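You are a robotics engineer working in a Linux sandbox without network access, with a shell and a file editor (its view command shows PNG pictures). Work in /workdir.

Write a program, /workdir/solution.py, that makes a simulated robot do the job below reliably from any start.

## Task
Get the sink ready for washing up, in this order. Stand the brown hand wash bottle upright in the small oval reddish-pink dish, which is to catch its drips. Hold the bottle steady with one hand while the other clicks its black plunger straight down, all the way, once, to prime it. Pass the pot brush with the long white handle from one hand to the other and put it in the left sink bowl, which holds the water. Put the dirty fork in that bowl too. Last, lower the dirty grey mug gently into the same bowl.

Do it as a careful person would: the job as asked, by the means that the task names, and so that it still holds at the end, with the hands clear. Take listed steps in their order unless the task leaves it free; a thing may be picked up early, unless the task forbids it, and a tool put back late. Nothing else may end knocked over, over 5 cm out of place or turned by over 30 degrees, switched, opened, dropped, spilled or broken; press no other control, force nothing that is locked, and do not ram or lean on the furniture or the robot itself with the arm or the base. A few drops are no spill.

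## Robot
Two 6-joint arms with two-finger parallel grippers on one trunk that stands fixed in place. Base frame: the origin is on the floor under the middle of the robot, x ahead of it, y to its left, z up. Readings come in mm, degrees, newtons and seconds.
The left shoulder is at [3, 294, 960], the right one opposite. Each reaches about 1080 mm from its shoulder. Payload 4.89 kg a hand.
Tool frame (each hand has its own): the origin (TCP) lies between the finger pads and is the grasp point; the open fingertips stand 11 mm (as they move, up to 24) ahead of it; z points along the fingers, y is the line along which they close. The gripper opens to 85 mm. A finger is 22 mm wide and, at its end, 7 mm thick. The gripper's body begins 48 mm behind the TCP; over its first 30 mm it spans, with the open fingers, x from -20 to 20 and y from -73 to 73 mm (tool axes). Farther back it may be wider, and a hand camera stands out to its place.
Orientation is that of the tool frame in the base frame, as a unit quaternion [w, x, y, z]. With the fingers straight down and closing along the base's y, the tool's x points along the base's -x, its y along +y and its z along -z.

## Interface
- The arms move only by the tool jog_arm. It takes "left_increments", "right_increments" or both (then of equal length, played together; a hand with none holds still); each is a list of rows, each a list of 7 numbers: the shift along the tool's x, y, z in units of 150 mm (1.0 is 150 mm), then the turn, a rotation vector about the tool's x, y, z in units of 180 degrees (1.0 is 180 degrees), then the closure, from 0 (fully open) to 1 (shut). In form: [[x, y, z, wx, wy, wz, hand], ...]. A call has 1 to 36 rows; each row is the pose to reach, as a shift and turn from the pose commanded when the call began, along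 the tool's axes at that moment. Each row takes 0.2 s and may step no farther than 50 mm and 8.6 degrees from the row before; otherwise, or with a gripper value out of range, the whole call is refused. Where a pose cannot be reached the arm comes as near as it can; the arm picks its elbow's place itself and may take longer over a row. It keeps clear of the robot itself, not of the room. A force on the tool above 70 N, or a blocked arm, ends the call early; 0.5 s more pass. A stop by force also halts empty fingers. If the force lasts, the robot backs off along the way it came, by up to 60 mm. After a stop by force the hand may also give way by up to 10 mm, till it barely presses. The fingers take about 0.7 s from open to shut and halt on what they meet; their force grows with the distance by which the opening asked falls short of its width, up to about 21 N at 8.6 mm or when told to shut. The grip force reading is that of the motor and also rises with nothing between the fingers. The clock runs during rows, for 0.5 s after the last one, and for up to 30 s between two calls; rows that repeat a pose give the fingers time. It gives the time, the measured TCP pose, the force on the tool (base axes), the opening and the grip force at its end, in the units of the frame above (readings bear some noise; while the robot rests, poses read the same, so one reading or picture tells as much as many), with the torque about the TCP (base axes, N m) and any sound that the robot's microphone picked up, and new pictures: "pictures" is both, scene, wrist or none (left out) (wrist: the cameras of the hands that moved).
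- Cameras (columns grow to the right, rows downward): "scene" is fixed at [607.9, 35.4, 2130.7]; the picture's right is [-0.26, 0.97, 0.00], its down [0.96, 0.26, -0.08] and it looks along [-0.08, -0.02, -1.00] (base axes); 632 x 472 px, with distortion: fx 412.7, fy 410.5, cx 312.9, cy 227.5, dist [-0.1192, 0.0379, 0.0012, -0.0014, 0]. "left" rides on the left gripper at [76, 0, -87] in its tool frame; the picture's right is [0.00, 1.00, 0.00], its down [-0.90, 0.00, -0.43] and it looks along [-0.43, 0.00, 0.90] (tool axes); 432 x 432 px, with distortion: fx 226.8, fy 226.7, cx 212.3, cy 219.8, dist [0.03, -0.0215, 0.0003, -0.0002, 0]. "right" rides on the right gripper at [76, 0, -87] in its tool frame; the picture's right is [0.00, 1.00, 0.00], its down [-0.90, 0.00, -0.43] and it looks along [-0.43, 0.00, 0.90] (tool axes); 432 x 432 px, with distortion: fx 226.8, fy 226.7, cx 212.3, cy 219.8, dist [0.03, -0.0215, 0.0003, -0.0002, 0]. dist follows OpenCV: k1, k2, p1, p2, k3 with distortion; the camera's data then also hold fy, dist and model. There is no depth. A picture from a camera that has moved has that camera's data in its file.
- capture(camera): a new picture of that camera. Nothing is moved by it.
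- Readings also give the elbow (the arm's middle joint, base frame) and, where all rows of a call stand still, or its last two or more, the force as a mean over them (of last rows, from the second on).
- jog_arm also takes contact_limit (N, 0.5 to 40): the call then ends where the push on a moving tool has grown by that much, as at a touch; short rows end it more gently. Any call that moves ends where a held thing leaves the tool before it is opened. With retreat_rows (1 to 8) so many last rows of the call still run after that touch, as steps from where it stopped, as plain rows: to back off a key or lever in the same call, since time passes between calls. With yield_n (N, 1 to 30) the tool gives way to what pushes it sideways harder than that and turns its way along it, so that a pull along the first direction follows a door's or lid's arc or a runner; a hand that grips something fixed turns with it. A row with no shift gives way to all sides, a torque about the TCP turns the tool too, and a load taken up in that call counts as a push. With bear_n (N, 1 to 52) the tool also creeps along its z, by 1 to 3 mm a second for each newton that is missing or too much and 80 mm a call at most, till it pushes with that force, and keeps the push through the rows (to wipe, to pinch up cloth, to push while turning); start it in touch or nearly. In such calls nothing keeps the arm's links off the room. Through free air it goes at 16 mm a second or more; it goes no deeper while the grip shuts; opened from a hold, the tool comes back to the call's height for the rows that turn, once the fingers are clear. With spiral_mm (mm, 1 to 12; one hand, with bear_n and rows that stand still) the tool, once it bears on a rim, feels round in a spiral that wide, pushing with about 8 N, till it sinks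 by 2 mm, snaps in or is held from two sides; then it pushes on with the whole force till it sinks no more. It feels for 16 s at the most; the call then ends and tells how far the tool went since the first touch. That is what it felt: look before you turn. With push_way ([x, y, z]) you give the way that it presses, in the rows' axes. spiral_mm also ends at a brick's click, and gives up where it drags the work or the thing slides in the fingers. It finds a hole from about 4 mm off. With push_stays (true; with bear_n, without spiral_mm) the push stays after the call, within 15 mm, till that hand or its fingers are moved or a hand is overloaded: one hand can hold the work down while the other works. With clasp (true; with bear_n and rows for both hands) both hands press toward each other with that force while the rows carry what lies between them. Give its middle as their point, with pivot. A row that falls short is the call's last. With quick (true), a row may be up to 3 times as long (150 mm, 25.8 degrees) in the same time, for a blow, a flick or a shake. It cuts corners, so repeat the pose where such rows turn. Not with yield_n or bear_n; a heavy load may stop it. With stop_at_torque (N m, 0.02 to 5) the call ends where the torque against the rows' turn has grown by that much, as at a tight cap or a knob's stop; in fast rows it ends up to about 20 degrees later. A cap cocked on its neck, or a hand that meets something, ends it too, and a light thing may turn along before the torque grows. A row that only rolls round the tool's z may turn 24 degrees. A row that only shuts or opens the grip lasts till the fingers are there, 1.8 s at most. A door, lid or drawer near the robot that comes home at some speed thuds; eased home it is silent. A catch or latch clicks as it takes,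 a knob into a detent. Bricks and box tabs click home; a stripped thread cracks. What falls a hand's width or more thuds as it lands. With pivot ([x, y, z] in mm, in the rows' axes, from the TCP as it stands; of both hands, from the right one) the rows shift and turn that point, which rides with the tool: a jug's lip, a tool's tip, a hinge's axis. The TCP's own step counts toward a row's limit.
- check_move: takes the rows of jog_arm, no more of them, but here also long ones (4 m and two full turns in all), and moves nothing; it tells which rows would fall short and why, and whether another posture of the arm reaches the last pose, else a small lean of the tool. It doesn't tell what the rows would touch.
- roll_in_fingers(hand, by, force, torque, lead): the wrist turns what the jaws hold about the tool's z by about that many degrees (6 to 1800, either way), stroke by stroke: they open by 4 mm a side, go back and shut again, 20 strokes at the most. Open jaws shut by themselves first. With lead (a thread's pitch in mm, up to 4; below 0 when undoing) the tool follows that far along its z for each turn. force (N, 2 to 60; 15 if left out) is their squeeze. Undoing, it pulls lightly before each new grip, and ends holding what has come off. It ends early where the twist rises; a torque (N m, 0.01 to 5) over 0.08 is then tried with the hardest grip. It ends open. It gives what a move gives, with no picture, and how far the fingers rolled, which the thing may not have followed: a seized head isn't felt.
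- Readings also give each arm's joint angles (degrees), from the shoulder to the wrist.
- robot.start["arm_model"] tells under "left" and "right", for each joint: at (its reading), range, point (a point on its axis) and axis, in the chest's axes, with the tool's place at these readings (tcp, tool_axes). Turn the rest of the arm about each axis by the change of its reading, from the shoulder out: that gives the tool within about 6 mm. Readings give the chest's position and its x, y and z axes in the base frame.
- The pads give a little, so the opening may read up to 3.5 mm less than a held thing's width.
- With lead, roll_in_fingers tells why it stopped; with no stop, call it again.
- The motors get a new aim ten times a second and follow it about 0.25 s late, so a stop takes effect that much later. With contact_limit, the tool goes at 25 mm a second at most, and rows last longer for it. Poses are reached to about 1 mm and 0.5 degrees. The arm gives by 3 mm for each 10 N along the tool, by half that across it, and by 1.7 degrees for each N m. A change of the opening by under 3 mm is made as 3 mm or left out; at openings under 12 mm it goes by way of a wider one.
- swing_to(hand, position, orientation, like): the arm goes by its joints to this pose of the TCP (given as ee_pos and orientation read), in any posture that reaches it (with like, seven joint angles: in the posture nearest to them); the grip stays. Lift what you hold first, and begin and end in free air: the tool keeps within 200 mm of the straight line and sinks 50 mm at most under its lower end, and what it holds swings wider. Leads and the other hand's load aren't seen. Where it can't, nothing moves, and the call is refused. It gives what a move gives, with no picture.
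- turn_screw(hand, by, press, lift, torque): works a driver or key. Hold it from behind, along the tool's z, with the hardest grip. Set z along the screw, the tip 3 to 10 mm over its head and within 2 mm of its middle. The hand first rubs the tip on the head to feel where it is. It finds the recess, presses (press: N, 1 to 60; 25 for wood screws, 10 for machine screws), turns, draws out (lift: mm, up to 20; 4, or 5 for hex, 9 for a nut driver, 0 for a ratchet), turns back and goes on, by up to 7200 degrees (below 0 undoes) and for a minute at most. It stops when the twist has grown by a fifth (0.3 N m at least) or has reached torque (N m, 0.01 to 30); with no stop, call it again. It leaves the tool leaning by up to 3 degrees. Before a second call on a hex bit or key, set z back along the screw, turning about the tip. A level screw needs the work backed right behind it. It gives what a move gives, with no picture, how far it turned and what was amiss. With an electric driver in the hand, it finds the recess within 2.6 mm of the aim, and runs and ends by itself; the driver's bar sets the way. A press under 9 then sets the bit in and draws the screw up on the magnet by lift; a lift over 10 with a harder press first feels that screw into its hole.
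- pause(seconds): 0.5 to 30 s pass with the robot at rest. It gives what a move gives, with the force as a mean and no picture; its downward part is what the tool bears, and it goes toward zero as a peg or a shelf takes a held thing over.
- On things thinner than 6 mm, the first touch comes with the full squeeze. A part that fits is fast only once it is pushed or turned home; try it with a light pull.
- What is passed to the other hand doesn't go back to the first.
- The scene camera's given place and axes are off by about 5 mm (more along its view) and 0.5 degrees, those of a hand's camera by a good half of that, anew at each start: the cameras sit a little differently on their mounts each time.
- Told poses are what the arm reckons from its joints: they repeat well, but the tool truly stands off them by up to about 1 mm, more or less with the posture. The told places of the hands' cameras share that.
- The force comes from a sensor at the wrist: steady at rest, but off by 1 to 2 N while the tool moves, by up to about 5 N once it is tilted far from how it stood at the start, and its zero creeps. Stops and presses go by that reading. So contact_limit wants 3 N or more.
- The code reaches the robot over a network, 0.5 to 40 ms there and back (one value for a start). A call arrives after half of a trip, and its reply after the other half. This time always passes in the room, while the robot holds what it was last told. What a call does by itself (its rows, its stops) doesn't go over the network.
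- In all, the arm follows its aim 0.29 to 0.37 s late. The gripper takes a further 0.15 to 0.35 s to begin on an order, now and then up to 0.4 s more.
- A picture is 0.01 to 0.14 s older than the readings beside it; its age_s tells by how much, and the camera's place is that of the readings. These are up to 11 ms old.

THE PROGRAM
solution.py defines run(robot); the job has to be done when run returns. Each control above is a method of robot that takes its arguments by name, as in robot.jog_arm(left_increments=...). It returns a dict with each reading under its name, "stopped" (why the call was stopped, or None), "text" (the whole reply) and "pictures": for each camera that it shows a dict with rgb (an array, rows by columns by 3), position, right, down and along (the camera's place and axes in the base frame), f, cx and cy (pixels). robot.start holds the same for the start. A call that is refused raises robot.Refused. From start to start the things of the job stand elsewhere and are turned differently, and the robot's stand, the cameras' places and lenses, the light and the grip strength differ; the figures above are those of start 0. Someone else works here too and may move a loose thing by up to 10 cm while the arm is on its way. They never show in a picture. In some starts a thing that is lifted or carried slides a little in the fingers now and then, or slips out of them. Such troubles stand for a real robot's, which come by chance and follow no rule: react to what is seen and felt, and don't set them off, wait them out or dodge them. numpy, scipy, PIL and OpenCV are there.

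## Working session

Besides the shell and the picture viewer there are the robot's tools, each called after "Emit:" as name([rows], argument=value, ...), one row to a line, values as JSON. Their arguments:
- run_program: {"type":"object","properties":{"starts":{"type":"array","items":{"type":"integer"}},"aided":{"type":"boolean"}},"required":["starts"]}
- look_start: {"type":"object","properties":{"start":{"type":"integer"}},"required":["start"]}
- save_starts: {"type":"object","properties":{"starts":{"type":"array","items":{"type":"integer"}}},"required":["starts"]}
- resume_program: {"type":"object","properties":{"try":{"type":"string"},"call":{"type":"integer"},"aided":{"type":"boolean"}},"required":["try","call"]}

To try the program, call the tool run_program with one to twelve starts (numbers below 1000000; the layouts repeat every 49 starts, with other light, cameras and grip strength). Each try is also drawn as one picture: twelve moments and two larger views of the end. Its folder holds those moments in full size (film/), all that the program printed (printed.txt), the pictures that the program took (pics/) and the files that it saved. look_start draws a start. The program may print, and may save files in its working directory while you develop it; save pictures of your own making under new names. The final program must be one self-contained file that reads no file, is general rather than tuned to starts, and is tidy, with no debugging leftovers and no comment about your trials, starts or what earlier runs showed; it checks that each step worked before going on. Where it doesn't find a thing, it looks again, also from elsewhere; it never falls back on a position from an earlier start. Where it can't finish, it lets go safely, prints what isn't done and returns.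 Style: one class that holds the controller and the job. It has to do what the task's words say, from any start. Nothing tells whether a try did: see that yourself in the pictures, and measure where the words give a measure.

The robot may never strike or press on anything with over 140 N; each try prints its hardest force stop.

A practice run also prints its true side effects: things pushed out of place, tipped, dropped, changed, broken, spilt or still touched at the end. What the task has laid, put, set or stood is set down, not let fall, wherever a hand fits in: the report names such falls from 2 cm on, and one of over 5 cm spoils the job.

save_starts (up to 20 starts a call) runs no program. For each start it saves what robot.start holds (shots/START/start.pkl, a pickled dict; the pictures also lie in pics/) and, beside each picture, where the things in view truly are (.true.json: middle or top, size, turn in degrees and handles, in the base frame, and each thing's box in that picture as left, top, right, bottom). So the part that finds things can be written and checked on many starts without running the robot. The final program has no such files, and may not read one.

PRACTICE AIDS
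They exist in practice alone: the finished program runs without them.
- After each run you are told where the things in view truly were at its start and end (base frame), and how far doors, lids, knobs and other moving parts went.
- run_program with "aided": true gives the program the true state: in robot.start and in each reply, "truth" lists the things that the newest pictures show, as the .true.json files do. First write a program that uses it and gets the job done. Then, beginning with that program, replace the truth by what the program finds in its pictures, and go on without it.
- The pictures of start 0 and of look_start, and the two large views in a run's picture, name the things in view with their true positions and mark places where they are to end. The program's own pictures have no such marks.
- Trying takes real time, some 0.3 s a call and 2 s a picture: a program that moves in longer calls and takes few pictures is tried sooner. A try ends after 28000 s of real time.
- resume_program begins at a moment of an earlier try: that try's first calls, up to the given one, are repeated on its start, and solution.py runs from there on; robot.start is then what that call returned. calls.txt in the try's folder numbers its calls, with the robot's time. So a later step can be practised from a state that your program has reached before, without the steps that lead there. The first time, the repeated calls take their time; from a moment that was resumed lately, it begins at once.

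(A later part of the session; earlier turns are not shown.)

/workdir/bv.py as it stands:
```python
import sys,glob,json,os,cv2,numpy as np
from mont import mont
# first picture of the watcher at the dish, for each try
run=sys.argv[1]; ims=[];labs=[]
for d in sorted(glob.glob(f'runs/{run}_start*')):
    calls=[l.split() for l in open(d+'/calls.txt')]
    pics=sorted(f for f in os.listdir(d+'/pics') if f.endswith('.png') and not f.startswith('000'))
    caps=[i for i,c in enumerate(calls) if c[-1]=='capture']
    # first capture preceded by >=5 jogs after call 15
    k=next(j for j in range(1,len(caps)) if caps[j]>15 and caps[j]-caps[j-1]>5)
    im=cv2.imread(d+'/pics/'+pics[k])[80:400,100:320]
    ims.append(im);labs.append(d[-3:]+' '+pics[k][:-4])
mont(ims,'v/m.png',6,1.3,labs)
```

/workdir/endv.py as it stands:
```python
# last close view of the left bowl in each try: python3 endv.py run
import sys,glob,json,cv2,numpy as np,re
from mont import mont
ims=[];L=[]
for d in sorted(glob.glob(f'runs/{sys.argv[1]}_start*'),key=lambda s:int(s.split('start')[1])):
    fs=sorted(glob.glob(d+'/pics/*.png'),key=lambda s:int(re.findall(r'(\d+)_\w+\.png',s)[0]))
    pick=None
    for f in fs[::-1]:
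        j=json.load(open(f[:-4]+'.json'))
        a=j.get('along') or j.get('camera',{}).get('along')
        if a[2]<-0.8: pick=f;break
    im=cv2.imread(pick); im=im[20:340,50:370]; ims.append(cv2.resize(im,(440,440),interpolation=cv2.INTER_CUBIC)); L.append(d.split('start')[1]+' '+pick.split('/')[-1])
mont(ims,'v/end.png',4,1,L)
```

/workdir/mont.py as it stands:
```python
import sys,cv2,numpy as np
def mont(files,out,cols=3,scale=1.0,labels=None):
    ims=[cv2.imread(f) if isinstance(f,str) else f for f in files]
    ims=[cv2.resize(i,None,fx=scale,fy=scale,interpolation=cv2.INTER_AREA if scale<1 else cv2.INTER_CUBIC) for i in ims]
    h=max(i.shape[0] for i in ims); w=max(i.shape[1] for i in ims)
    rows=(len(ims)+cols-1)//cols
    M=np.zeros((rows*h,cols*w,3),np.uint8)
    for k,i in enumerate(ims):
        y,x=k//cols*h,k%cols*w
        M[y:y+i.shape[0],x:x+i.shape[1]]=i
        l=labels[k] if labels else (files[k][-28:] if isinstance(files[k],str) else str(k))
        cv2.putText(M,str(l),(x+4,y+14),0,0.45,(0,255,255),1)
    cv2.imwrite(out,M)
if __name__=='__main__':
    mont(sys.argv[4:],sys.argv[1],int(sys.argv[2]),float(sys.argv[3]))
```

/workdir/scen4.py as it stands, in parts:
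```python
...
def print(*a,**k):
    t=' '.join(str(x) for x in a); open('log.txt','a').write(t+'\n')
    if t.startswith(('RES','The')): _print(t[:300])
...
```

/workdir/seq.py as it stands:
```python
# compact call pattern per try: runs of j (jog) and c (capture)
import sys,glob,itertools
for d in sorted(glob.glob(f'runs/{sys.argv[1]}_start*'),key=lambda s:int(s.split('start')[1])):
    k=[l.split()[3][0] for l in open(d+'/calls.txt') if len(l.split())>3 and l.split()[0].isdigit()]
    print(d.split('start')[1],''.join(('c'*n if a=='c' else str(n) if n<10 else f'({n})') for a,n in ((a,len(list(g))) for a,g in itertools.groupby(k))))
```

Emit:
run_program(starts=[122,123,124,125,126,127,128,129,148,157,163,193])

```text
start 122: the program ran to its end; ended at 408 s after 141 calls; force stops 0; side effects: none; picture: runs/037_start122/film.png
truly, at the start (base frame, mm): hand wash bottle middle [911.0, 69.0, 1007.0], turned -23.0 degrees; trinket dish middle [397.0, 299.0, 919.0], turned 31.0 degrees; black hand wash pump middle [910.0, 66.0, 1122.0], slid to -0.0 (shut 0.0, open 12.0); pot brush middle [639.0, -572.0, 770.0], turned 12.0 degrees; left sink bowl top [638.0, -95.0, 751.0], turned -90.0 degrees; dirty fork middle [350.0, -350.0, 921.0], turned -90.0 degrees; dirty mug middle [389.0, 475.0, 957.0], turned -162.0 degrees
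truly, at the end (base frame, mm): hand wash bottle middle [395.0, 307.0, 1007.0], turned 33.0 degrees; trinket dish middle [397.0, 299.0, 919.0], turned 31.0 degrees; black hand wash pump middle [397.0, 305.0, 1122.0], slid to -0.0 (shut 0.0, open 12.0); pot brush middle [651.0, -25.0, 804.0], turned 34.0 degrees; left sink bowl top [638.0, -95.0, 751.0], turned -90.0 degrees; dirty mug middle [564.0, -169.0, 798.0], turned 119.0 degrees; vinegar jug cap middle [526.0, -919.0, 1219.0], turned -89.0 degrees; big plastic cup middle [376.0, -928.0, 1052.0], turned -45.0 degrees; big plastic cup middle [376.0, -928.0, 1032.0], turned -113.0 degrees; big plastic cup middle [376.0, -928.0, 1012.0], turned -90.0 degrees; cleaning vinegar jug middle [522.0, -941.0, 1067.0], turned -89.0 degrees; pull-down spray head middle [680.0, -453.0, 1108.0], slid to -0.0 (shut 0.0, open 60.0)
truly, parts that move: black hand wash pump slides from 0 (shut) to 12 (open) mm: -0 at the start, -0 to 12 on the way, -0 at the end; pull-down spray head slides from 0 (shut) to 60 (open) mm: -0 at the start, -0 to -0 on the way, -0 at the end; utensil drawer slides from 0 (shut) to 400 (open) mm: 0 at the start, 0 to 0 on the way, 0 at the end; grey hand soap pump slides from 0 (shut) to 12 (open) mm: -0 at the start, -0 to -0 on the way, -0 at the end; tap spout turns from 0 (shut) to -75 (open) degrees: 0 at the start, 0 to 0 on the way, 0 at the end; soap dispenser pump slides from 0 (shut) to 14 (open) mm: -0 at the start, -0 to -0 on the way, -0 at the end; tap lever turns from 0 (shut) to 40 (open) degrees: 0 at the start, 0 to 0 on the way, 0 at the end; tap heat collar turns from 0 (shut) to 60 (open) degrees: 0 at the start, 0 to 0 on the way, 0 at the end
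Done: stand the bottle in the dish
Done: prime the pump
Done: pass the brush into the left bowl
Done: put the fork into the left bowl
Done: lower the mug into the left bowl
Done: see that the bottle still stands in the dish

start 123: the program ran to its end; ended at 420 s after 141 calls; force stops 0; side effects: none; picture: runs/037_start123/film.png
truly, at the start (base frame, mm): hand wash bottle middle [954.0, 159.0, 1007.0], turned 14.0 degrees; trinket dish middle [427.0, 320.0, 919.0], turned -112.0 degrees; black hand wash pump middle [955.0, 156.0, 1122.0], slid to -0.0 (shut 0.0, open 12.0); pot brush middle [689.0, -522.0, 770.0], turned 12.0 degrees; left sink bowl top [688.0, -45.0, 751.0], turned -90.0 degrees; dirty fork middle [415.0, -229.0, 921.0], turned -85.0 degrees; dirty mug middle [437.0, 525.0, 957.0], turned -100.0 degrees
truly, at the end (base frame, mm): hand wash bottle middle [425.0, 330.0, 1007.0], turned 65.0 degrees; trinket dish middle [427.0, 320.0, 919.0], turned -112.0 degrees; black hand wash pump middle [428.0, 329.0, 1122.0], slid to -0.0 (shut 0.0, open 12.0); pot brush middle [703.0, 29.0, 804.0], turned 33.0 degrees; left sink bowl top [688.0, -45.0, 751.0], turned -90.0 degrees; dirty mug middle [635.0, -122.0, 798.0], turned -44.0 degrees; big plastic cup middle [426.0, -878.0, 1052.0], turned -45.0 degrees; big plastic cup middle [426.0, -878.0, 1032.0], turned -113.0 degrees; big plastic cup middle [426.0, -878.0, 1012.0], turned -90.0 degrees; cleaning vinegar jug middle [572.0, -891.0, 1067.0], turned -89.0 degrees
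truly, parts that move: black hand wash pump slides from 0 (shut) to 12 (open) mm: -0 at the start, -0 to 12 on the way, -0 at the end; utensil drawer slides from 0 (shut) to 400 (open) mm: 0 at the start, 0 to 0 on the way, 0 at the end; grey hand soap pump slides from 0 (shut) to 12 (open) mm: -0 at the start, -0 to -0 on the way, -0 at the end; pull-down spray head slides from 0 (shut) to 60 (open) mm: -0 at the start, -0 to -0 on the way, -0 at the end; tap spout turns from 0 (shut) to -75 (open) degrees: 0 at the start, 0 to 0 on the way, 0 at the end; tap lever turns from 0 (shut) to 40 (open) degrees: 0 at the start, 0 to 0 on the way, 0 at the end; tap heat collar turns from 0 (shut) to 60 (open) degrees: 0 at the start, 0 to 0 on the way, 0 at the end; soap dispenser pump slides from 0 (shut) to 14 (open) mm: -0 at the start, -0 to -0 on the way, -0 at the end
Done: stand the bottle in the dish
Done: prime the pump
Done: pass the brush into the left bowl
Done: put the fork into the left bowl
Done: lower the mug into the left bowl
Done: see that the bottle still stands in the dish

start 124: the program ran to its end; ended at 457 s after 153 calls; force stops 0; side effects: none; picture: runs/037_start124/film.png
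truly, at the start (base frame, mm): hand wash bottle middle [945.0, 96.0, 1007.0], turned 5.0 degrees; trinket dish middle [437.0, 273.0, 919.0], turned 38.0 degrees; black hand wash pump middle [945.0, 93.0, 1122.0], slid to -0.0 (shut 0.0, open 12.0); pot brush middle [689.0, -572.0, 770.0], turned 12.0 degrees; left sink bowl top [688.0, -95.0, 751.0], turned -90.0 degrees; dirty fork middle [394.0, -493.0, 921.0], turned 106.0 degrees; dirty mug middle [478.0, 653.0, 957.0], turned 28.0 degrees
truly, at the end (base frame, mm): hand wash bottle middle [437.0, 277.0, 1007.0], turned 34.0 degrees; trinket dish middle [437.0, 273.0, 919.0], turned 39.0 degrees; black hand wash pump middle [438.0, 275.0, 1122.0], slid to -0.0 (shut 0.0, open 12.0); pot brush middle [700.0, -22.0, 804.0], turned 33.0 degrees; left sink bowl top [688.0, -95.0, 751.0], turned -90.0 degrees; dirty mug middle [634.0, -189.0, 798.0], turned -34.0 degrees; vinegar jug cap middle [576.0, -919.0, 1219.0], turned -89.0 degrees; big plastic cup middle [426.0, -928.0, 1052.0], turned -45.0 degrees; big plastic cup middle [426.0, -928.0, 1032.0], turned -113.0 degrees; big plastic cup middle [426.0, -928.0, 1012.0], turned -90.0 degrees; cleaning vinegar jug middle [572.0, -941.0, 1067.0], turned -89.0 degrees
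truly, parts that move: black hand wash pump slides from 0 (shut) to 12 (open) mm: -0 at the start, -0 to 12 on the way, -0 at the end; utensil drawer slides from 0 (shut) to 400 (open) mm: 0 at the start, 0 to 0 on the way, 0 at the end; grey hand soap pump slides from 0 (shut) to 12 (open) mm: -0 at the start, -0 to -0 on the way, -0 at the end; pull-down spray head slides from 0 (shut) to 60 (open) mm: -0 at the start, -0 to -0 on the way, -0 at the end; tap spout turns from 0 (shut) to -75 (open) degrees: 0 at the start, 0 to 0 on the way, 0 at the end; soap dispenser pump slides from 0 (shut) to 14 (open) mm: -0 at the start, -0 to -0 on the way, -0 at the end; tap lever turns from 0 (shut) to 40 (open) degrees: 0 at the start, 0 to 0 on the way, 0 at the end; tap heat collar turns from 0 (shut) to 60 (open) degrees: 0 at the start, 0 to 0 on the way, 0 at the end
Done: stand the bottle in the dish
Done: prime the pump
The brush has slipped from the right hand.
Done: pass the brush into the left bowl
Done: put the fork into the left bowl
Done: lower the mug into the left bowl
Done: see that the bottle still stands in the dish

start 125: the program ran to its end; ended at 452 s after 153 calls; force stops 0; side effects: none; picture: runs/037_start125/film.png
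truly, at the start (base frame, mm): hand wash bottle middle [954.0, 29.0, 1007.0], turned 48.0 degrees; trinket dish middle [444.0, 205.0, 919.0], turned 20.0 degrees; black hand wash pump middle [956.0, 27.0, 1122.0], slid to -0.0 (shut 0.0, open 12.0); pot brush middle [689.0, -622.0, 770.0], turned 12.0 degrees; left sink bowl top [688.0, -145.0, 751.0], turned -90.0 degrees; dirty fork middle [392.0, -491.0, 921.0], turned -68.0 degrees; dirty mug middle [413.0, 391.0, 957.0], turned 84.0 degrees
truly, at the end (base frame, mm): hand wash bottle middle [439.0, 206.0, 1007.0], turned 41.0 degrees; trinket dish middle [444.0, 205.0, 919.0], turned 20.0 degrees; black hand wash pump middle [441.0, 204.0, 1122.0], slid to -0.0 (shut 0.0, open 12.0); pot brush middle [682.0, -93.0, 804.0], turned 34.0 degrees; left sink bowl top [688.0, -145.0, 751.0], turned -90.0 degrees; dirty mug middle [635.0, -240.0, 798.0], turned -31.0 degrees; big plastic cup middle [426.0, -978.0, 1052.0], turned -45.0 degrees; big plastic cup middle [426.0, -978.0, 1032.0], turned -113.0 degrees; big plastic cup middle [426.0, -978.0, 1012.0], turned -90.0 degrees
truly, parts that move: black hand wash pump slides from 0 (shut) to 12 (open) mm: -0 at the start, -0 to 12 on the way, -0 at the end; utensil drawer slides from 0 (shut) to 400 (open) mm: 0 at the start, 0 to 0 on the way, 0 at the end; grey hand soap pump slides from 0 (shut) to 12 (open) mm: -0 at the start, -0 to -0 on the way, -0 at the end; pull-down spray head slides from 0 (shut) to 60 (open) mm: -0 at the start, -0 to -0 on the way, -0 at the end; tap spout turns from 0 (shut) to -75 (open) degrees: 0 at the start, 0 to 0 on the way, 0 at the end; soap dispenser pump slides from 0 (shut) to 14 (open) mm: -0 at the start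, -0 to -0 on the way, -0 at the end; tap lever turns from 0 (shut) to 40 (open) degrees: 0 at the start, 0 to 0 on the way, 0 at the end; tap heat collar turns from 0 (shut) to 60 (open) degrees: 0 at the start, 0 to 0 on the way, 0 at the end
Done: stand the bottle in the dish
Done: prime the pump
Done: pass the brush into the left bowl
The fork has slipped from the right hand.
Done: put the fork into the left bowl
Done: lower the mug into the left bowl
Done: see that the bottle still stands in the dish

start 126: the program ran to its end; ended at 426 s after 142 calls; force stops 0; side effects: none; picture: runs/037_start126/film.png
truly, at the start (base frame, mm): hand wash bottle middle [917.0, 118.0, 1007.0], turned 167.0 degrees; trinket dish middle [389.0, 498.0, 919.0], turned 156.0 degrees; black hand wash pump middle [918.0, 120.0, 1122.0], slid to -0.0 (shut 0.0, open 12.0); pot brush middle [639.0, -522.0, 770.0], turned 12.0 degrees; left sink bowl top [638.0, -45.0, 751.0], turned -90.0 degrees; dirty fork middle [339.0, -464.0, 921.0], turned -101.0 degrees; dirty mug middle [361.0, 689.0, 957.0], turned 145.0 degrees
truly, at the end (base frame, mm): hand wash bottle middle [388.0, 497.0, 1007.0], turned -137.0 degrees; trinket dish middle [389.0, 498.0, 919.0], turned 156.0 degrees; black hand wash pump middle [387.0, 499.0, 1122.0], slid to -0.0 (shut 0.0, open 12.0); pot brush middle [651.0, 27.0, 804.0], turned 33.0 degrees; left sink bowl top [638.0, -45.0, 751.0], turned -90.0 degrees; dirty mug middle [566.0, -119.0, 798.0], turned 116.0 degrees; vinegar jug cap middle [526.0, -869.0, 1219.0], turned -89.0 degrees; big plastic cup middle [376.0, -878.0, 1052.0], turned -45.0 degrees; big plastic cup middle [376.0, -878.0, 1032.0],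 turned -113.0 degrees; big plastic cup middle [376.0, -878.0, 1012.0], turned -90.0 degrees; cleaning vinegar jug middle [522.0, -891.0, 1067.0], turned -89.0 degrees
truly, parts that move: black hand wash pump slides from 0 (shut) to 12 (open) mm: -0 at the start, -0 to 12 on the way, -0 at the end; grey hand soap pump slides from 0 (shut) to 12 (open) mm: -0 at the start, -0 to -0 on the way, -0 at the end; pull-down spray head slides from 0 (shut) to 60 (open) mm: -0 at the start, -0 to -0 on the way, -0 at the end; tap spout turns from 0 (shut) to -75 (open) degrees: 0 at the start, 0 to 0 on the way, 0 at the end; utensil drawer slides from 0 (shut) to 400 (open) mm: 0 at the start, 0 to 0 on the way, 0 at the end; soap dispenser pump slides from 0 (shut) to 14 (open) mm: -0 at the start, -0 to -0 on the way, -0 at the end; tap lever turns from 0 (shut) to 40 (open) degrees: 0 at the start, 0 to 0 on the way, 0 at the end; tap heat collar turns from 0 (shut) to 60 (open) degrees: 0 at the start, 0 to 0 on the way, 0 at the end
Done: stand the bottle in the dish
Done: prime the pump
Done: pass the brush into the left bowl
Done: put the fork into the left bowl
Done: lower the mug into the left bowl
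Done: see that the bottle still stands in the dish

start 127: the program ran to its end; ended at 422 s after 141 calls; force stops 0; side effects: none; picture: runs/037_start127/film.png
truly, at the start (base frame, mm): hand wash bottle middle [922.0, 87.0, 1007.0], turned -75.0 degrees; trinket dish middle [394.0, 174.0, 919.0], turned 81.0 degrees; black hand wash pump middle [920.0, 86.0, 1122.0], slid to -0.0 (shut 0.0, open 12.0); pot brush middle [689.0, -572.0, 770.0], turned 12.0 degrees; left sink bowl top [688.0, -95.0, 751.0], turned -90.0 degrees; dirty fork middle [401.0, -220.0, 921.0], turned 93.0 degrees; dirty mug middle [426.0, 369.0, 957.0], turned -125.0 degrees
truly, at the end (base frame, mm): hand wash bottle middle [396.0, 178.0, 1007.0], turned 36.0 degrees; trinket dish middle [394.0, 174.0, 919.0], turned 81.0 degrees; black hand wash pump middle [398.0, 176.0, 1122.0], slid to -0.0 (shut 0.0, open 12.0); pot brush middle [677.0, 10.0, 804.0], turned -6.0 degrees; left sink bowl top [688.0, -95.0, 751.0], turned -90.0 degrees; dirty mug middle [610.0, -172.0, 798.0], turned 119.0 degrees; vinegar jug cap middle [576.0, -919.0, 1219.0], turned -89.0 degrees; big plastic cup middle [426.0, -928.0, 1052.0], turned -45.0 degrees; big plastic cup middle [426.0, -928.0, 1032.0], turned -113.0 degrees; big plastic cup middle [426.0, -928.0, 1012.0], turned -90.0 degrees; cleaning vinegar jug middle [572.0, -941.0, 1067.0], turned -89.0 degrees
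truly, parts that move: black hand wash pump slides from 0 (shut) to 12 (open) mm: -0 at the start, -0 to 12 on the way, -0 at the end; utensil drawer slides from 0 (shut) to 400 (open) mm: 0 at the start, 0 to 0 on the way, 0 at the end; grey hand soap pump slides from 0 (shut) to 12 (open) mm: -0 at the start, -0 to -0 on the way, -0 at the end; pull-down spray head slides from 0 (shut) to 60 (open) mm: -0 at the start, -0 to -0 on the way, -0 at the end; tap spout turns from 0 (shut) to -75 (open) degrees: 0 at the start, 0 to 0 on the way, 0 at the end; soap dispenser pump slides from 0 (shut) to 14 (open) mm: -0 at the start, -0 to -0 on the way, -0 at the end; tap lever turns from 0 (shut) to 40 (open) degrees: 0 at the start, 0 to 0 on the way, 0 at the end; tap heat collar turns from 0 (shut) to 60 (open) degrees: 0 at the start, 0 to 0 on the way, 0 at the end
Done: stand the bottle in the dish
Done: prime the pump
Done: pass the brush into the left bowl
Done: put the fork into the left bowl
Done: lower the mug into the left bowl
Done: see that the bottle still stands in the dish

start 128: the program ran to its end; ended at 407 s after 140 calls; force stops 0; side effects: none; picture: runs/037_start128/film.png
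truly, at the start (base frame, mm): hand wash bottle middle [876.0, 108.0, 1007.0], turned 8.0 degrees; trinket dish middle [382.0, 305.0, 919.0], turned -130.0 degrees; black hand wash pump middle [876.0, 106.0, 1122.0], slid to -0.0 (shut 0.0, open 12.0); pot brush middle [639.0, -572.0, 770.0], turned 12.0 degrees; left sink bowl top [638.0, -95.0, 751.0], turned -90.0 degrees; dirty fork middle [332.0, -454.0, 921.0], turned 104.0 degrees; dirty mug middle [453.0, 595.0, 957.0], turned -160.0 degrees; cutlery holder middle [714.0, 205.0, 995.0], turned -90.0 degrees
truly, at the end (base frame, mm): hand wash bottle middle [381.0, 315.0, 1007.0], turned 46.0 degrees; trinket dish middle [382.0, 305.0, 919.0], turned -130.0 degrees; black hand wash pump middle [383.0, 313.0, 1122.0], slid to -0.0 (shut 0.0, open 12.0); pot brush middle [654.0, -25.0, 804.0], turned 33.0 degrees; left sink bowl top [638.0, -95.0, 751.0], turned -90.0 degrees; dirty mug middle [565.0, -169.0, 798.0], turned 120.0 degrees; vinegar jug cap middle [526.0, -919.0, 1219.0], turned -89.0 degrees; big plastic cup middle [376.0, -928.0, 1052.0], turned -45.0 degrees; big plastic cup middle [376.0, -928.0, 1032.0], turned -113.0 degrees; big plastic cup middle [376.0, -928.0, 1012.0], turned -90.0 degrees; cleaning vinegar jug middle [522.0, -941.0, 1067.0], turned -89.0 degrees; pull-down spray head middle [680.0, -453.0, 1108.0], slid to -0.0 (shut 0.0, open 60.0)
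truly, parts that move: black hand wash pump slides from 0 (shut) to 12 (open) mm: -0 at the start, -0 to 12 on the way, -0 at the end; pull-down spray head slides from 0 (shut) to 60 (open) mm: -0 at the start, -0 to -0 on the way, -0 at the end; utensil drawer slides from 0 (shut) to 400 (open) mm: 0 at the start, 0 to 0 on the way, 0 at the end; grey hand soap pump slides from 0 (shut) to 12 (open) mm: -0 at the start, -0 to -0 on the way, -0 at the end; tap spout turns from 0 (shut) to -75 (open) degrees: 0 at the start, 0 to 0 on the way, 0 at the end; tap lever turns from 0 (shut) to 40 (open) degrees: 0 at the start, 0 to 0 on the way, 0 at the end; tap heat collar turns from 0 (shut) to 60 (open) degrees: 0 at the start, 0 to 0 on the way, 0 at the end; soap dispenser pump slides from 0 (shut) to 14 (open) mm: -0 at the start, -0 to -0 on the way, -0 at the end
Done: stand the bottle in the dish
Done: prime the pump
Done: pass the brush into the left bowl
Done: put the fork into the left bowl
Done: lower the mug into the left bowl
Done: see that the bottle still stands in the dish

start 129: the program ran to its end; ended at 407 s after 141 calls; force stops 0; side effects: none; picture: runs/037_start129/film.png
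truly, at the start (base frame, mm): hand wash bottle middle [900.0, 18.0, 1007.0], turned -66.0 degrees; trinket dish middle [347.0, 220.0, 919.0], turned -86.0 degrees; black hand wash pump middle [898.0, 17.0, 1122.0], slid to -0.0 (shut 0.0, open 12.0); pot brush middle [639.0, -622.0, 770.0], turned 12.0 degrees; left sink bowl top [638.0, -145.0, 751.0], turned -90.0 degrees; dirty fork middle [324.0, -383.0, 921.0], turned -84.0 degrees; dirty mug middle [372.0, 581.0, 957.0], turned -172.0 degrees
truly, at the end (base frame, mm): hand wash bottle middle [346.0, 217.0, 1007.0], turned -56.0 degrees; trinket dish middle [347.0, 220.0, 919.0], turned -86.0 degrees; black hand wash pump middle [344.0, 216.0, 1122.0], slid to -0.0 (shut 0.0, open 12.0); pot brush middle [653.0, -72.0, 804.0], turned 33.0 degrees; left sink bowl top [638.0, -145.0, 751.0], turned -90.0 degrees; dirty mug middle [586.0, -219.0, 798.0], turned -37.0 degrees; pull-down spray head middle [680.0, -503.0, 1108.0], slid to -0.0 (shut 0.0, open 60.0); big plastic cup middle [376.0, -978.0, 1052.0], turned -45.0 degrees; big plastic cup middle [376.0, -978.0, 1032.0], turned -113.0 degrees; big plastic cup middle [376.0, -978.0, 1012.0], turned -90.0 degrees
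truly, parts that move: black hand wash pump slides from 0 (shut) to 12 (open) mm: -0 at the start, -0 to 12 on the way, -0 at the end; pull-down spray head slides from 0 (shut) to 60 (open) mm: -0 at the start, -0 to -0 on the way, -0 at the end; utensil drawer slides from 0 (shut) to 400 (open) mm: 0 at the start, 0 to 0 on the way, 0 at the end; grey hand soap pump slides from 0 (shut) to 12 (open) mm: -0 at the start, -0 to -0 on the way, -0 at the end; tap spout turns from 0 (shut) to -75 (open) degrees: 0 at the start, 0 to 0 on the way, 0 at the end; tap lever turns from 0 (shut) to 40 (open) degrees: 0 at the start, 0 to 0 on the way, 0 at the end; tap heat collar turns from 0 (shut) to 60 (open) degrees: 0 at the start, 0 to 0 on the way, 0 at the end; soap dispenser pump slides from 0 (shut) to 14 (open) mm: -0 at the start, -0 to -0 on the way, -0 at the end
Done: stand the bottle in the dish
Done: prime the pump
Done: pass the brush into the left bowl
Done: put the fork into the left bowl
Done: lower the mug into the left bowl
Done: see that the bottle still stands in the dish

start 148: the program ran to its end; ended at 431 s after 144 calls; force stops 0; side effects: none; picture: runs/037_start148/film.png
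truly, at the start (base frame, mm): hand wash bottle middle [1022.0, 382.0, 1007.0], turned 124.0 degrees; trinket dish middle [478.0, 496.0, 919.0], turned 108.0 degrees; black hand wash pump middle [1024.0, 383.0, 1122.0], slid to -0.0 (shut 0.0, open 12.0); pot brush middle [739.0, -272.0, 770.0], turned 12.0 degrees; left sink bowl top [738.0, 205.0, 751.0], turned -90.0 degrees; dirty fork middle [472.0, -209.0, 921.0], turned -91.0 degrees; dirty mug middle [526.0, 955.0, 957.0], turned 27.0 degrees
truly, at the end (base frame, mm): hand wash bottle middle [482.0, 491.0, 1007.0], turned 138.0 degrees; trinket dish middle [478.0, 496.0, 919.0], turned 108.0 degrees; black hand wash pump middle [484.0, 492.0, 1122.0], slid to -0.0 (shut 0.0, open 12.0); pot brush middle [709.0, 245.0, 804.0], turned 137.0 degrees; left sink bowl top [738.0, 205.0, 751.0], turned -90.0 degrees; dirty mug middle [689.0, 119.0, 798.0], turned -3.0 degrees; big plastic cup middle [476.0, -628.0, 1052.0], turned -45.0 degrees; big plastic cup middle [476.0, -628.0, 1032.0], turned -113.0 degrees; vinegar jug cap middle [626.0, -619.0, 1219.0], turned -89.0 degrees; big plastic cup middle [476.0, -628.0, 1012.0], turned -90.0 degrees; cleaning vinegar jug middle [622.0, -641.0, 1067.0], turned -89.0 degrees
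truly, parts that move: black hand wash pump slides from 0 (shut) to 12 (open) mm: -0 at the start, -0 to 12 on the way, -0 at the end; utensil drawer slides from 0 (shut) to 400 (open) mm: 0 at the start, 0 to 0 on the way, 0 at the end; grey hand soap pump slides from 0 (shut) to 12 (open) mm: -0 at the start, -0 to -0 on the way, -0 at the end; pull-down spray head slides from 0 (shut) to 60 (open) mm: -0 at the start, -0 to -0 on the way, -0 at the end; soap dispenser pump slides from 0 (shut) to 14 (open) mm: -0 at the start, -0 to -0 on the way, -0 at the end; tap spout turns from 0 (shut) to -75 (open) degrees: 0 at the start, 0 to 0 on the way, 0 at the end
Done: stand the bottle in the dish
Done: prime the pump
Done: pass the brush into the left bowl
Done: put the fork into the left bowl
Done: lower the mug into the left bowl
Done: see that the bottle still stands in the dish

start 157: the program ran to its end; ended at 478 s after 160 calls; force stops 0; side effects: none; picture: runs/037_start157/film.png
truly, at the start (base frame, mm): hand wash bottle middle [1018.0, -398.0, 1007.0], turned 11.0 degrees; trinket dish middle [519.0, -195.0, 919.0], turned -88.0 degrees; black hand wash pump middle [1018.0, -400.0, 1122.0], slid to -0.0 (shut 0.0, open 12.0); pot brush middle [739.0, -1072.0, 770.0], turned 12.0 degrees; left sink bowl top [738.0, -595.0, 751.0], turned -90.0 degrees; dirty fork middle [478.0, -791.0, 921.0], turned -91.0 degrees; dirty mug middle [479.0, 69.0, 957.0], turned 59.0 degrees
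truly, at the end (base frame, mm): hand wash bottle middle [519.0, -190.0, 1007.0], turned 91.0 degrees; trinket dish middle [519.0, -195.0, 919.0], turned -88.0 degrees; black hand wash pump middle [521.0, -190.0, 1122.0], slid to -0.0 (shut 0.0, open 12.0); pot brush middle [730.0, -570.0, 804.0], turned 34.0 degrees; left sink bowl top [738.0, -595.0, 751.0], turned -90.0 degrees; dirty mug middle [810.0, -671.0, 798.0], turned 60.0 degrees
truly, parts that move: black hand wash pump slides from 0 (shut) to 12 (open) mm: -0 at the start, -0 to 12 on the way, -0 at the end; utensil drawer slides from 0 (shut) to 400 (open) mm: 0 at the start, 0 to 0 on the way, 0 at the end; grey hand soap pump slides from 0 (shut) to 12 (open) mm: -0 at the start, -0 to -0 on the way, -0 at the end; tap spout turns from 0 (shut) to -75 (open) degrees: 0 at the start, 0 to 0 on the way, 0 at the end; pull-down spray head slides from 0 (shut) to 60 (open) mm: -0 at the start, -0 to -0 on the way, -0 at the end; soap dispenser pump slides from 0 (shut) to 14 (open) mm: -0 at the start, -0 to -0 on the way, -0 at the end; tap lever turns from 0 (shut) to 40 (open) degrees: 0 at the start, 0 to 0 on the way, 0 at the end; tap heat collar turns from 0 (shut) to 60 (open) degrees: 0 at the start, 0 to 0 on the way, 0 at the end
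Done: stand the bottle in the dish
Done: prime the pump
Done: pass the brush into the left bowl
Done: put the fork into the left bowl
Done: lower the mug into the left bowl
Done: see that the bottle still stands in the dish

start 163: the program ran to its end; ended at 411 s after 140 calls; force stops 0; side effects: none; picture: runs/037_start163/film.png
truly, at the start (base frame, mm): hand wash bottle middle [873.0, 54.0, 1007.0], turned -53.0 degrees; trinket dish middle [299.0, 242.0, 919.0], turned 7.0 degrees; black hand wash pump middle [871.0, 52.0, 1122.0], slid to -0.0 (shut 0.0, open 12.0); pot brush middle [589.0, -622.0, 770.0], turned 12.0 degrees; left sink bowl top [588.0, -145.0, 751.0], turned -90.0 degrees; dirty fork middle [286.0, -506.0, 921.0], turned -105.0 degrees; dirty mug middle [309.0, 380.0, 957.0], turned -54.0 degrees; tap spout middle [746.0, -398.0, 1314.0], turned to 0.0 degrees (shut 0.0, open -75.0); pull-down spray head middle [630.0, -503.0, 1108.0], slid to -0.0 (shut 0.0, open 60.0)
truly, at the end (base frame, mm): hand wash bottle middle [302.0, 250.0, 1007.0], turned -32.0 degrees; trinket dish middle [298.0, 246.0, 919.0], turned 7.0 degrees; black hand wash pump middle [300.0, 248.0, 1122.0], slid to -0.0 (shut 0.0, open 12.0); pot brush middle [605.0, -94.0, 804.0], turned 48.0 degrees; left sink bowl top [588.0, -145.0, 751.0], turned -90.0 degrees; dirty mug middle [516.0, -216.0, 798.0], turned 118.0 degrees; pull-down spray head middle [630.0, -503.0, 1108.0], slid to -0.0 (shut 0.0, open 60.0); tap spout middle [746.0, -398.0, 1314.0], turned to 0.0 degrees (shut 0.0, open -75.0)
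truly, parts that move: black hand wash pump slides from 0 (shut) to 12 (open) mm: -0 at the start, -0 to 12 on the way, -0 at the end; tap spout turns from 0 (shut) to -75 (open) degrees: 0 at the start, 0 to 0 on the way, 0 at the end; pull-down spray head slides from 0 (shut) to 60 (open) mm: -0 at the start, -0 to -0 on the way, -0 at the end; utensil drawer slides from 0 (shut) to 400 (open) mm: 0 at the start, 0 to 0 on the way, 0 at the end; grey hand soap pump slides from 0 (shut) to 12 (open) mm: -0 at the start, -0 to -0 on the way, -0 at the end; tap lever turns from 0 (shut) to 40 (open) degrees: 0 at the start, 0 to 0 on the way, 0 at the end; soap dispenser pump slides from 0 (shut) to 14 (open) mm: -0 at the start, -0 to -0 on the way, -0 at the end
Done: stand the bottle in the dish
Done: prime the pump
Done: pass the brush into the left bowl
Done: put the fork into the left bowl
Done: lower the mug into the left bowl
Done: see that the bottle still stands in the dish

start 193: the program ran to its end; ended at 404 s after 141 calls; force stops 0; side effects: none; picture: runs/037_start193/film.png
truly, at the start (base frame, mm): hand wash bottle middle [906.0, -154.0, 1007.0], turned -94.0 degrees; trinket dish middle [363.0, 164.0, 919.0], turned 8.0 degrees; black hand wash pump middle [903.0, -154.0, 1122.0], slid to -0.0 (shut 0.0, open 12.0); pot brush middle [639.0, -622.0, 770.0], turned 12.0 degrees; left sink bowl top [638.0, -145.0, 751.0], turned -90.0 degrees; dirty fork middle [326.0, -464.0, 921.0], turned -94.0 degrees; dirty mug middle [362.0, 526.0, 957.0], turned 141.0 degrees
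truly, at the end (base frame, mm): hand wash bottle middle [360.0, 161.0, 1007.0], turned -4.0 degrees; trinket dish middle [363.0, 164.0, 919.0], turned 8.0 degrees; black hand wash pump middle [360.0, 158.0, 1122.0], slid to -0.0 (shut 0.0, open 12.0); pot brush middle [640.0, -61.0, 804.0], turned -23.0 degrees; left sink bowl top [638.0, -145.0, 751.0], turned -90.0 degrees; dirty mug middle [584.0, -240.0, 798.0], turned -29.0 degrees; vinegar jug cap middle [526.0, -969.0, 1219.0], turned -89.0 degrees; pull-down spray head middle [680.0, -503.0, 1108.0], slid to -0.0 (shut 0.0, open 60.0); big plastic cup middle [376.0, -978.0, 1052.0], turned -45.0 degrees; big plastic cup middle [376.0, -978.0, 1032.0], turned -113.0 degrees; big plastic cup middle [376.0, -978.0, 1012.0], turned -90.0 degrees
truly, parts that move: black hand wash pump slides from 0 (shut) to 12 (open) mm: -0 at the start, -0 to 12 on the way, -0 at the end; pull-down spray head slides from 0 (shut) to 60 (open) mm: -0 at the start, -0 to -0 on the way, -0 at the end; utensil drawer slides from 0 (shut) to 400 (open) mm: 0 at the start, 0 to 0 on the way, 0 at the end; grey hand soap pump slides from 0 (shut) to 12 (open) mm: -0 at the start, -0 to -0 on the way, -0 at the end; tap spout turns from 0 (shut) to -75 (open) degrees: 0 at the start, 0 to 0 on the way, 0 at the end; tap heat collar turns from 0 (shut) to 60 (open) degrees: 0 at the start, 0 to 0 on the way, 0 at the end; tap lever turns from 0 (shut) to 40 (open) degrees: 0 at the start, 0 to 0 on the way, 0 at the end; soap dispenser pump slides from 0 (shut) to 14 (open) mm: -0 at the start, -0 to -0 on the way, -0 at the end
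Done: stand the bottle in the dish
Done: prime the pump
Done: pass the brush into the left bowl
Done: put the fork into the left bowl
Done: lower the mug into the left bowl
Done: see that the bottle still stands in the dish
```

```bash
cd /workdir && python3 endv.py 037 && python3 bv.py 037 && python3 seq.py 037 | cut -c1-400; ls runs/037_start125
```

```text
122 ccc2c1c1c2c2c1c3c1c1c5ccc1c2c5cccc2c1c1c(11)c2c1c1c(18)c2c2c1c1c9cc2c2c1c1c(10)ccc1cc1
123 ccc2c1c1c2c2c1c4c1c1c5ccc1c2c4cccc2c1c1c(11)c2c1c1c(18)c2c2c1c1c9cc2c2c1c1c(10)ccc1cc1
124 ccc2c1c1c2c2c1c4c1c1c5ccc1c2c4cccc2c1c1c(10)c2c1c1c5c2c1c1c(18)c2c2c1c1c9cc2c2c1c1c(10)ccc1cc1
125 ccc2c1c1c2c2c1c3c1c1c5ccc1c2c4cccc2c1c1c(10)c2c1c1c(18)c2c2c1c1c4c2c1c1c9cc2c2c1c1c(11)ccc2cc1
126 ccc2c1c1c2c2c1c3c1c1c6ccc1c2c5cccc2c1c1c(11)c2c1c1c(18)c2c2c1c1c9cc2c2c1c1c(10)ccc1cc1
127 ccc2c1c1c2c2c1c3c1c1c5ccc1c2c4cccc2c1c1c(11)c2c1c1c(18)c3c2c1c1c9cc2c2c1c1c(10)ccc1cc1
128 ccc2c1c1c2c2c1c3c1c1c5ccc1c2c4cccc2c1c1c(11)c2c1c1c(18)c2c2c1c1c9cc2c2c1c1c(10)ccc1cc1
129 ccc2c1c1c2c2c1c3c1c1c5ccc1c2c4cccc2c1c1c(11)c2c1c1c(17)c2c2c1c1c9cc2c2c1c1c(11)ccc2cc1
148 ccc2c1c1c2c2c1c2c1c1c5ccc1c2c4cccc3c1c1c(11)c2c1c1c(19)c2c3c1c1c(10)cc2c2c1c1c(11)ccc1cc1
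157 ccc2c2c1c1c1c1c2c1c1c5ccc1c2c4cccc3c1c1c(11)c1c2c1c1c(11)c2c1c1c(18)c1c2c1c1c9cc2c3c1c1c(10)ccc1cc1
163 ccc2c1c1c2c2c1c3c1c1c6ccc1c2c4cccc2c1c1c(10)c2c1c1c(18)c2c2c1c1c9cc2c2c1c1c(10)ccc1cc1
193 ccc2c1c1c2c2c2c2c1c1c5ccc1c2c4cccc2c1c1c(11)c2c1c1c(18)c2c2c1c1c9cc2c2c1c1c(10)ccc2cc1
calls.txt
film
film.png
pics
printed.txt
solution.py
```

View /workdir/v/end.png

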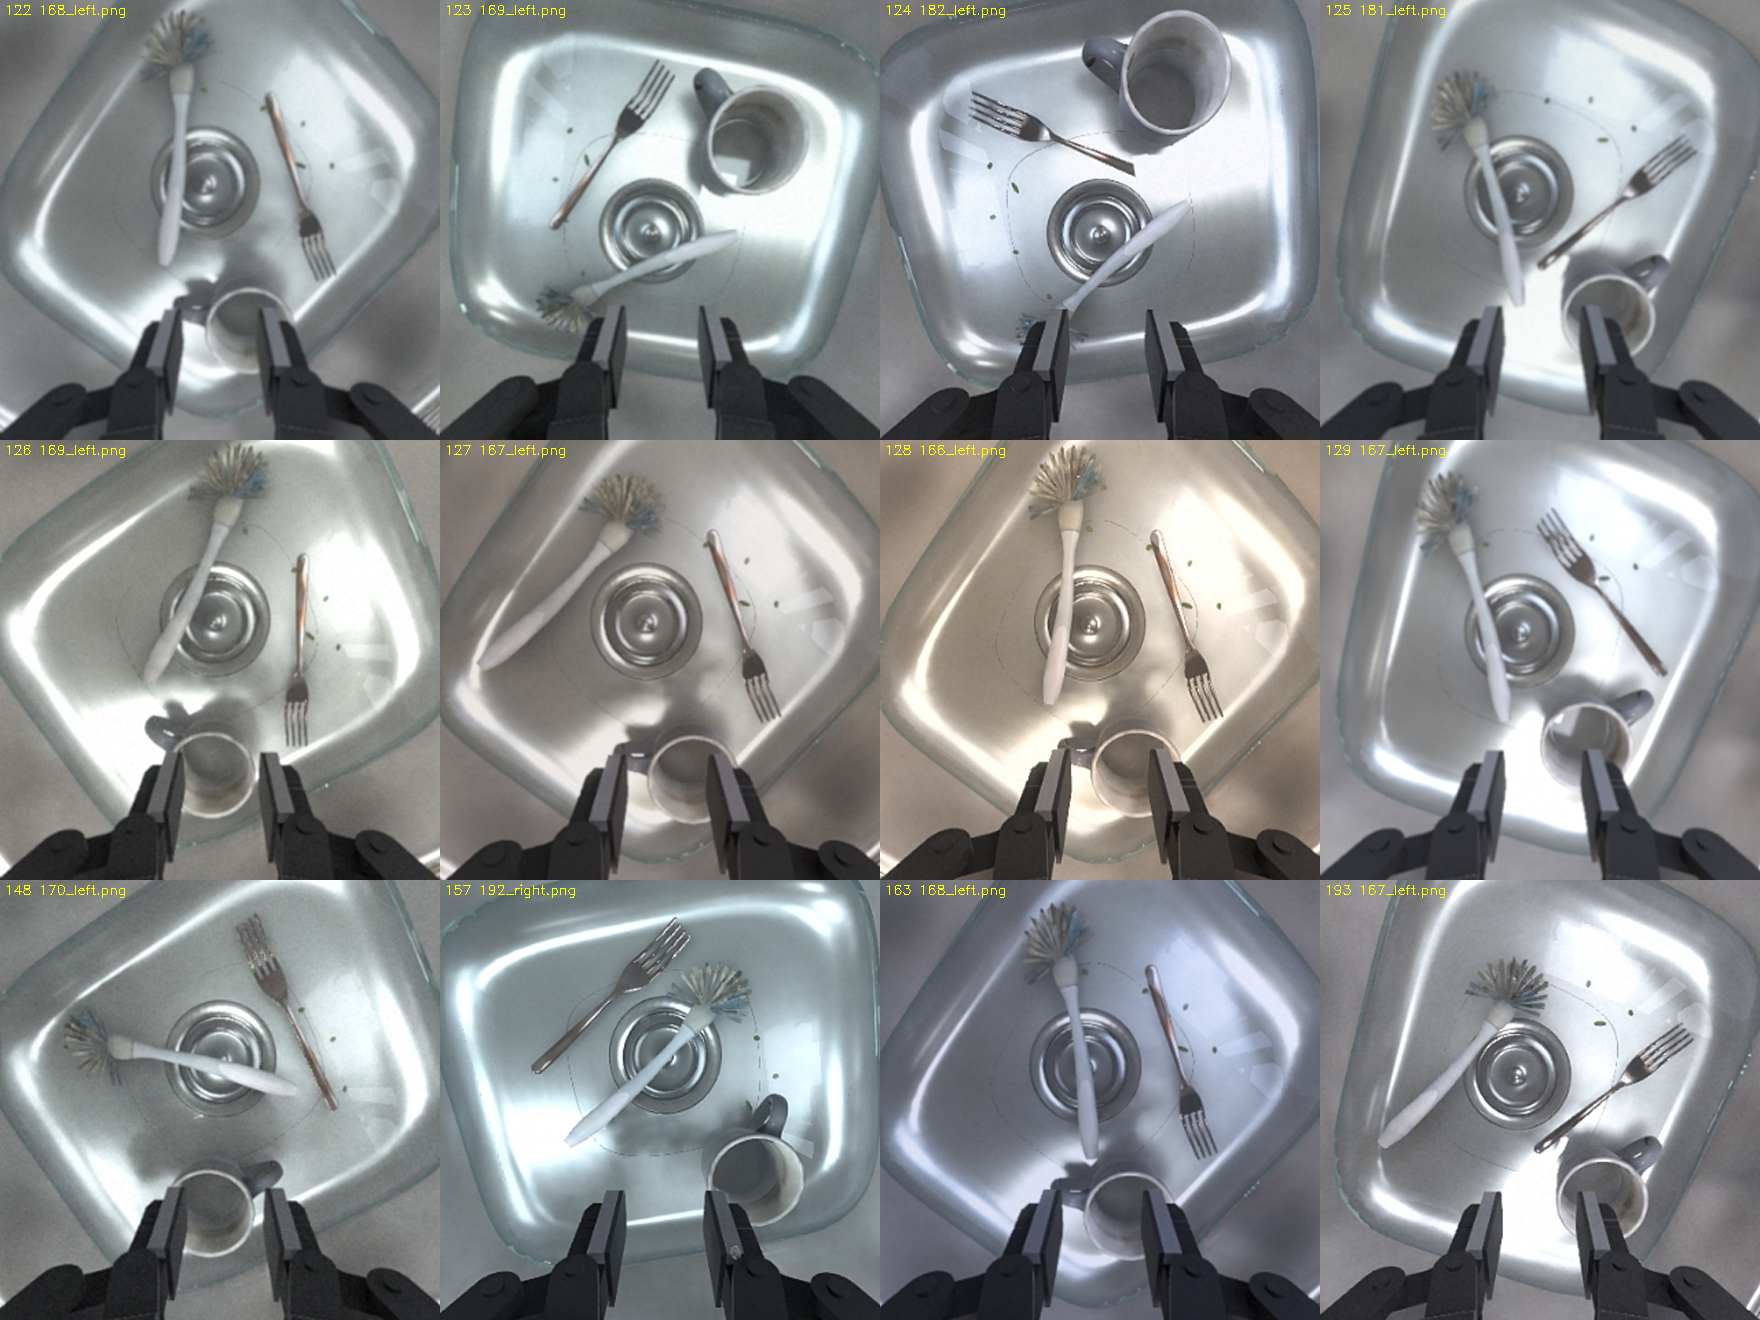

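```bash
cd /workdir && head -30 runs/037_start125/calls.txt | cut -c1-200; cat runs/037_start125/printed.txt; grep -n -i "left the\|slip\|leaves\|thud" runs/037_start12[45]/calls.txt | head
```

```text
1 0.6 s capture
2 0.9 s capture
3 1.1 s capture
4 7.1 s jog_arm
5 10.6 s jog_arm
6 10.6 s capture
7 15.0 s jog_arm
8 15.0 s capture
9 18.6 s jog_arm
10 18.6 s capture
11 24.8 s jog_arm
12 27.9 s jog_arm
13 27.9 s capture
14 35.9 s jog_arm
15 40.4 s jog_arm
16 40.4 s capture
17 44.7 s jog_arm
18 44.7 s capture
19 51.2 s jog_arm
20 52.9 s jog_arm
21 59.2 s jog_arm
22 59.2 s capture
23 62.9 s jog_arm
24 62.9 s capture
25 66.1 s jog_arm
26 66.1 s capture
27 68.1 s jog_arm
28 69.5 s jog_arm
29 71.3 s jog_arm
30 79.1 s jog_arm
Done: stand the bottle in the dish
Done: prime the pump
Done: pass the brush into the left bowl
The fork has slipped from the right hand.
Done: put the fork into the left bowl
Done: lower the mug into the left bowl
Done: see that the bottle still stands in the dish
```

View /workdir/v/m.png

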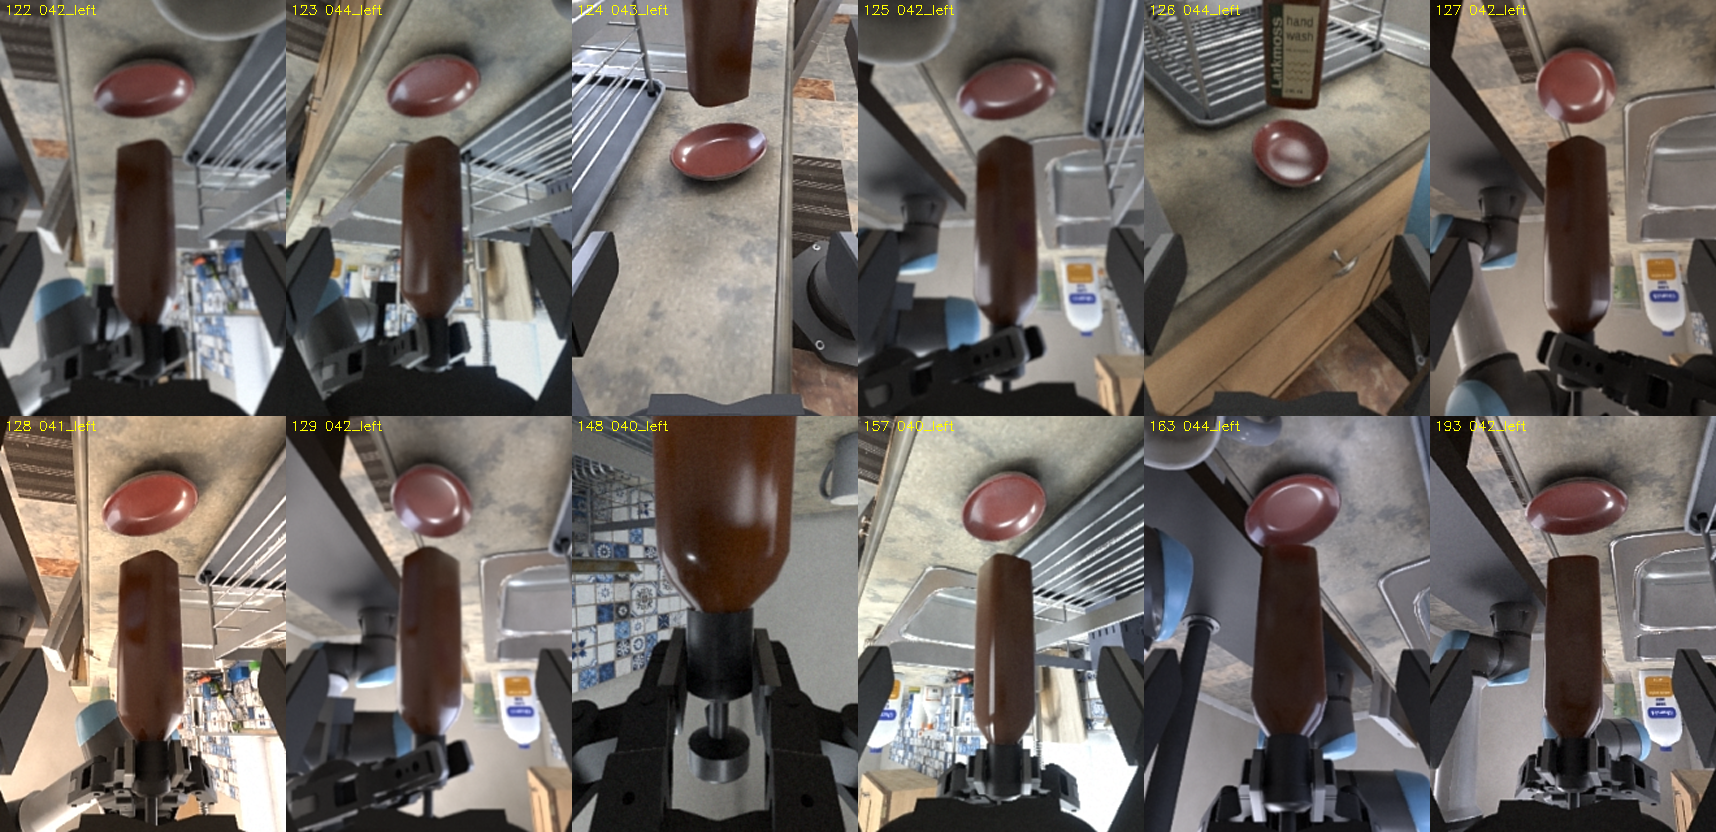

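```bash
cd /workdir && python3 - <<'E'
import glob,os
from PIL import Image, ImageDraw
for s in (124,125):
    fs=sorted(glob.glob(f'runs/037_start{s}/pics/*.png'))
    print(s,[os.path.basename(f) for f in fs])
E
sed -n 55,80p runs/037_start124/calls.txt; echo; sed -n 92,112p runs/037_start125/calls.txt
```

```text
124 ['000_left.png', '000_right.png', '000_scene.png', '001_left.png', '002_right.png', '003_scene.png', '007_left.png', '010_left.png', '012_left.png', '016_right.png', '020_left.png', '023_left.png', '030_right.png', '033_right.png', '035_right.png', '043_left.png', '044_right.png', '046_left.png', '048_left.png', '052_left.png', '059_left.png', '060_left.png', '061_left.png', '062_left.png', '067_right.png', '069_right.png', '072_right.png', '086_right.png', '090_right.png', '092_right.png', '095_right.png', '102_right.png', '106_right.png', '108_right.png', '110_right.png', '133_left.png', '136_right.png', '140_right.png', '142_right.png', '144_right.png', '156_right.png', '157_right.png', '160_left.png', '163_left.png', '166_left.png', '168_left.png', '180_left.png', '181_left.png', '182_left.png', '184_left.png', '185_left.png']
125 ['000_left.png', '000_right.png', '000_scene.png', '001_left.png', '002_right.png', '003_scene.png', '007_left.png', '010_left.png', '012_left.png', '016_right.png', '020_left.png', '023_left.png', '029_right.png', '031_right.png', '034_right.png', '042_left.png', '043_right.png', '044_left.png', '047_left.png', '050_left.png', '057_left.png', '058_left.png', '059_left.png', '060_left.png', '065_right.png', '067_right.png', '070_right.png', '085_right.png', '089_right.png', '091_right.png', '094_right.png', '117_left.png', '120_right.png', '124_right.png', '126_right.png', '128_right.png', '134_right.png', '138_right.png',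 '140_right.png', '142_right.png', '154_right.png', '155_right.png', '158_left.png', '162_left.png', '164_left.png', '166_left.png', '179_left.png', '180_left.png', '181_left.png', '185_left.png', '186_left.png']
55 130.3 s capture
56 132.3 s jog_arm
57 134.2 s jog_arm
58 137.7 s jog_arm
59 140.1 s jog_arm
60 143.8 s jog_arm
61 146.3 s jog_arm
62 149.7 s jog_arm
63 151.2 s jog_arm
64 153.7 s jog_arm
65 167.0 s jog_arm
66 167.1 s capture
67 192.0 s jog_arm
68 194.6 s jog_arm
69 194.6 s capture
70 199.3 s jog_arm
71 199.3 s capture
72 203.2 s jog_arm
73 203.2 s capture
74 206.1 s jog_arm
75 207.5 s jog_arm
76 209.0 s jog_arm
77 224.7 s jog_arm
78 229.0 s jog_arm
79 229.0 s capture
80 251.9 s jog_arm

92 284.8 s jog_arm
93 287.9 s jog_arm
94 287.9 s capture
95 298.4 s jog_arm
96 300.2 s jog_arm
97 300.2 s capture
98 306.2 s jog_arm
99 306.2 s capture
100 311.7 s jog_arm
101 311.7 s capture
102 315.8 s jog_arm
103 317.2 s jog_arm
104 318.7 s jog_arm
105 320.9 s jog_arm
106 320.9 s capture
107 331.3 s jog_arm
108 333.1 s jog_arm
109 333.2 s capture
110 338.5 s jog_arm
111 338.5 s capture
112 343.4 s jog_arm
```

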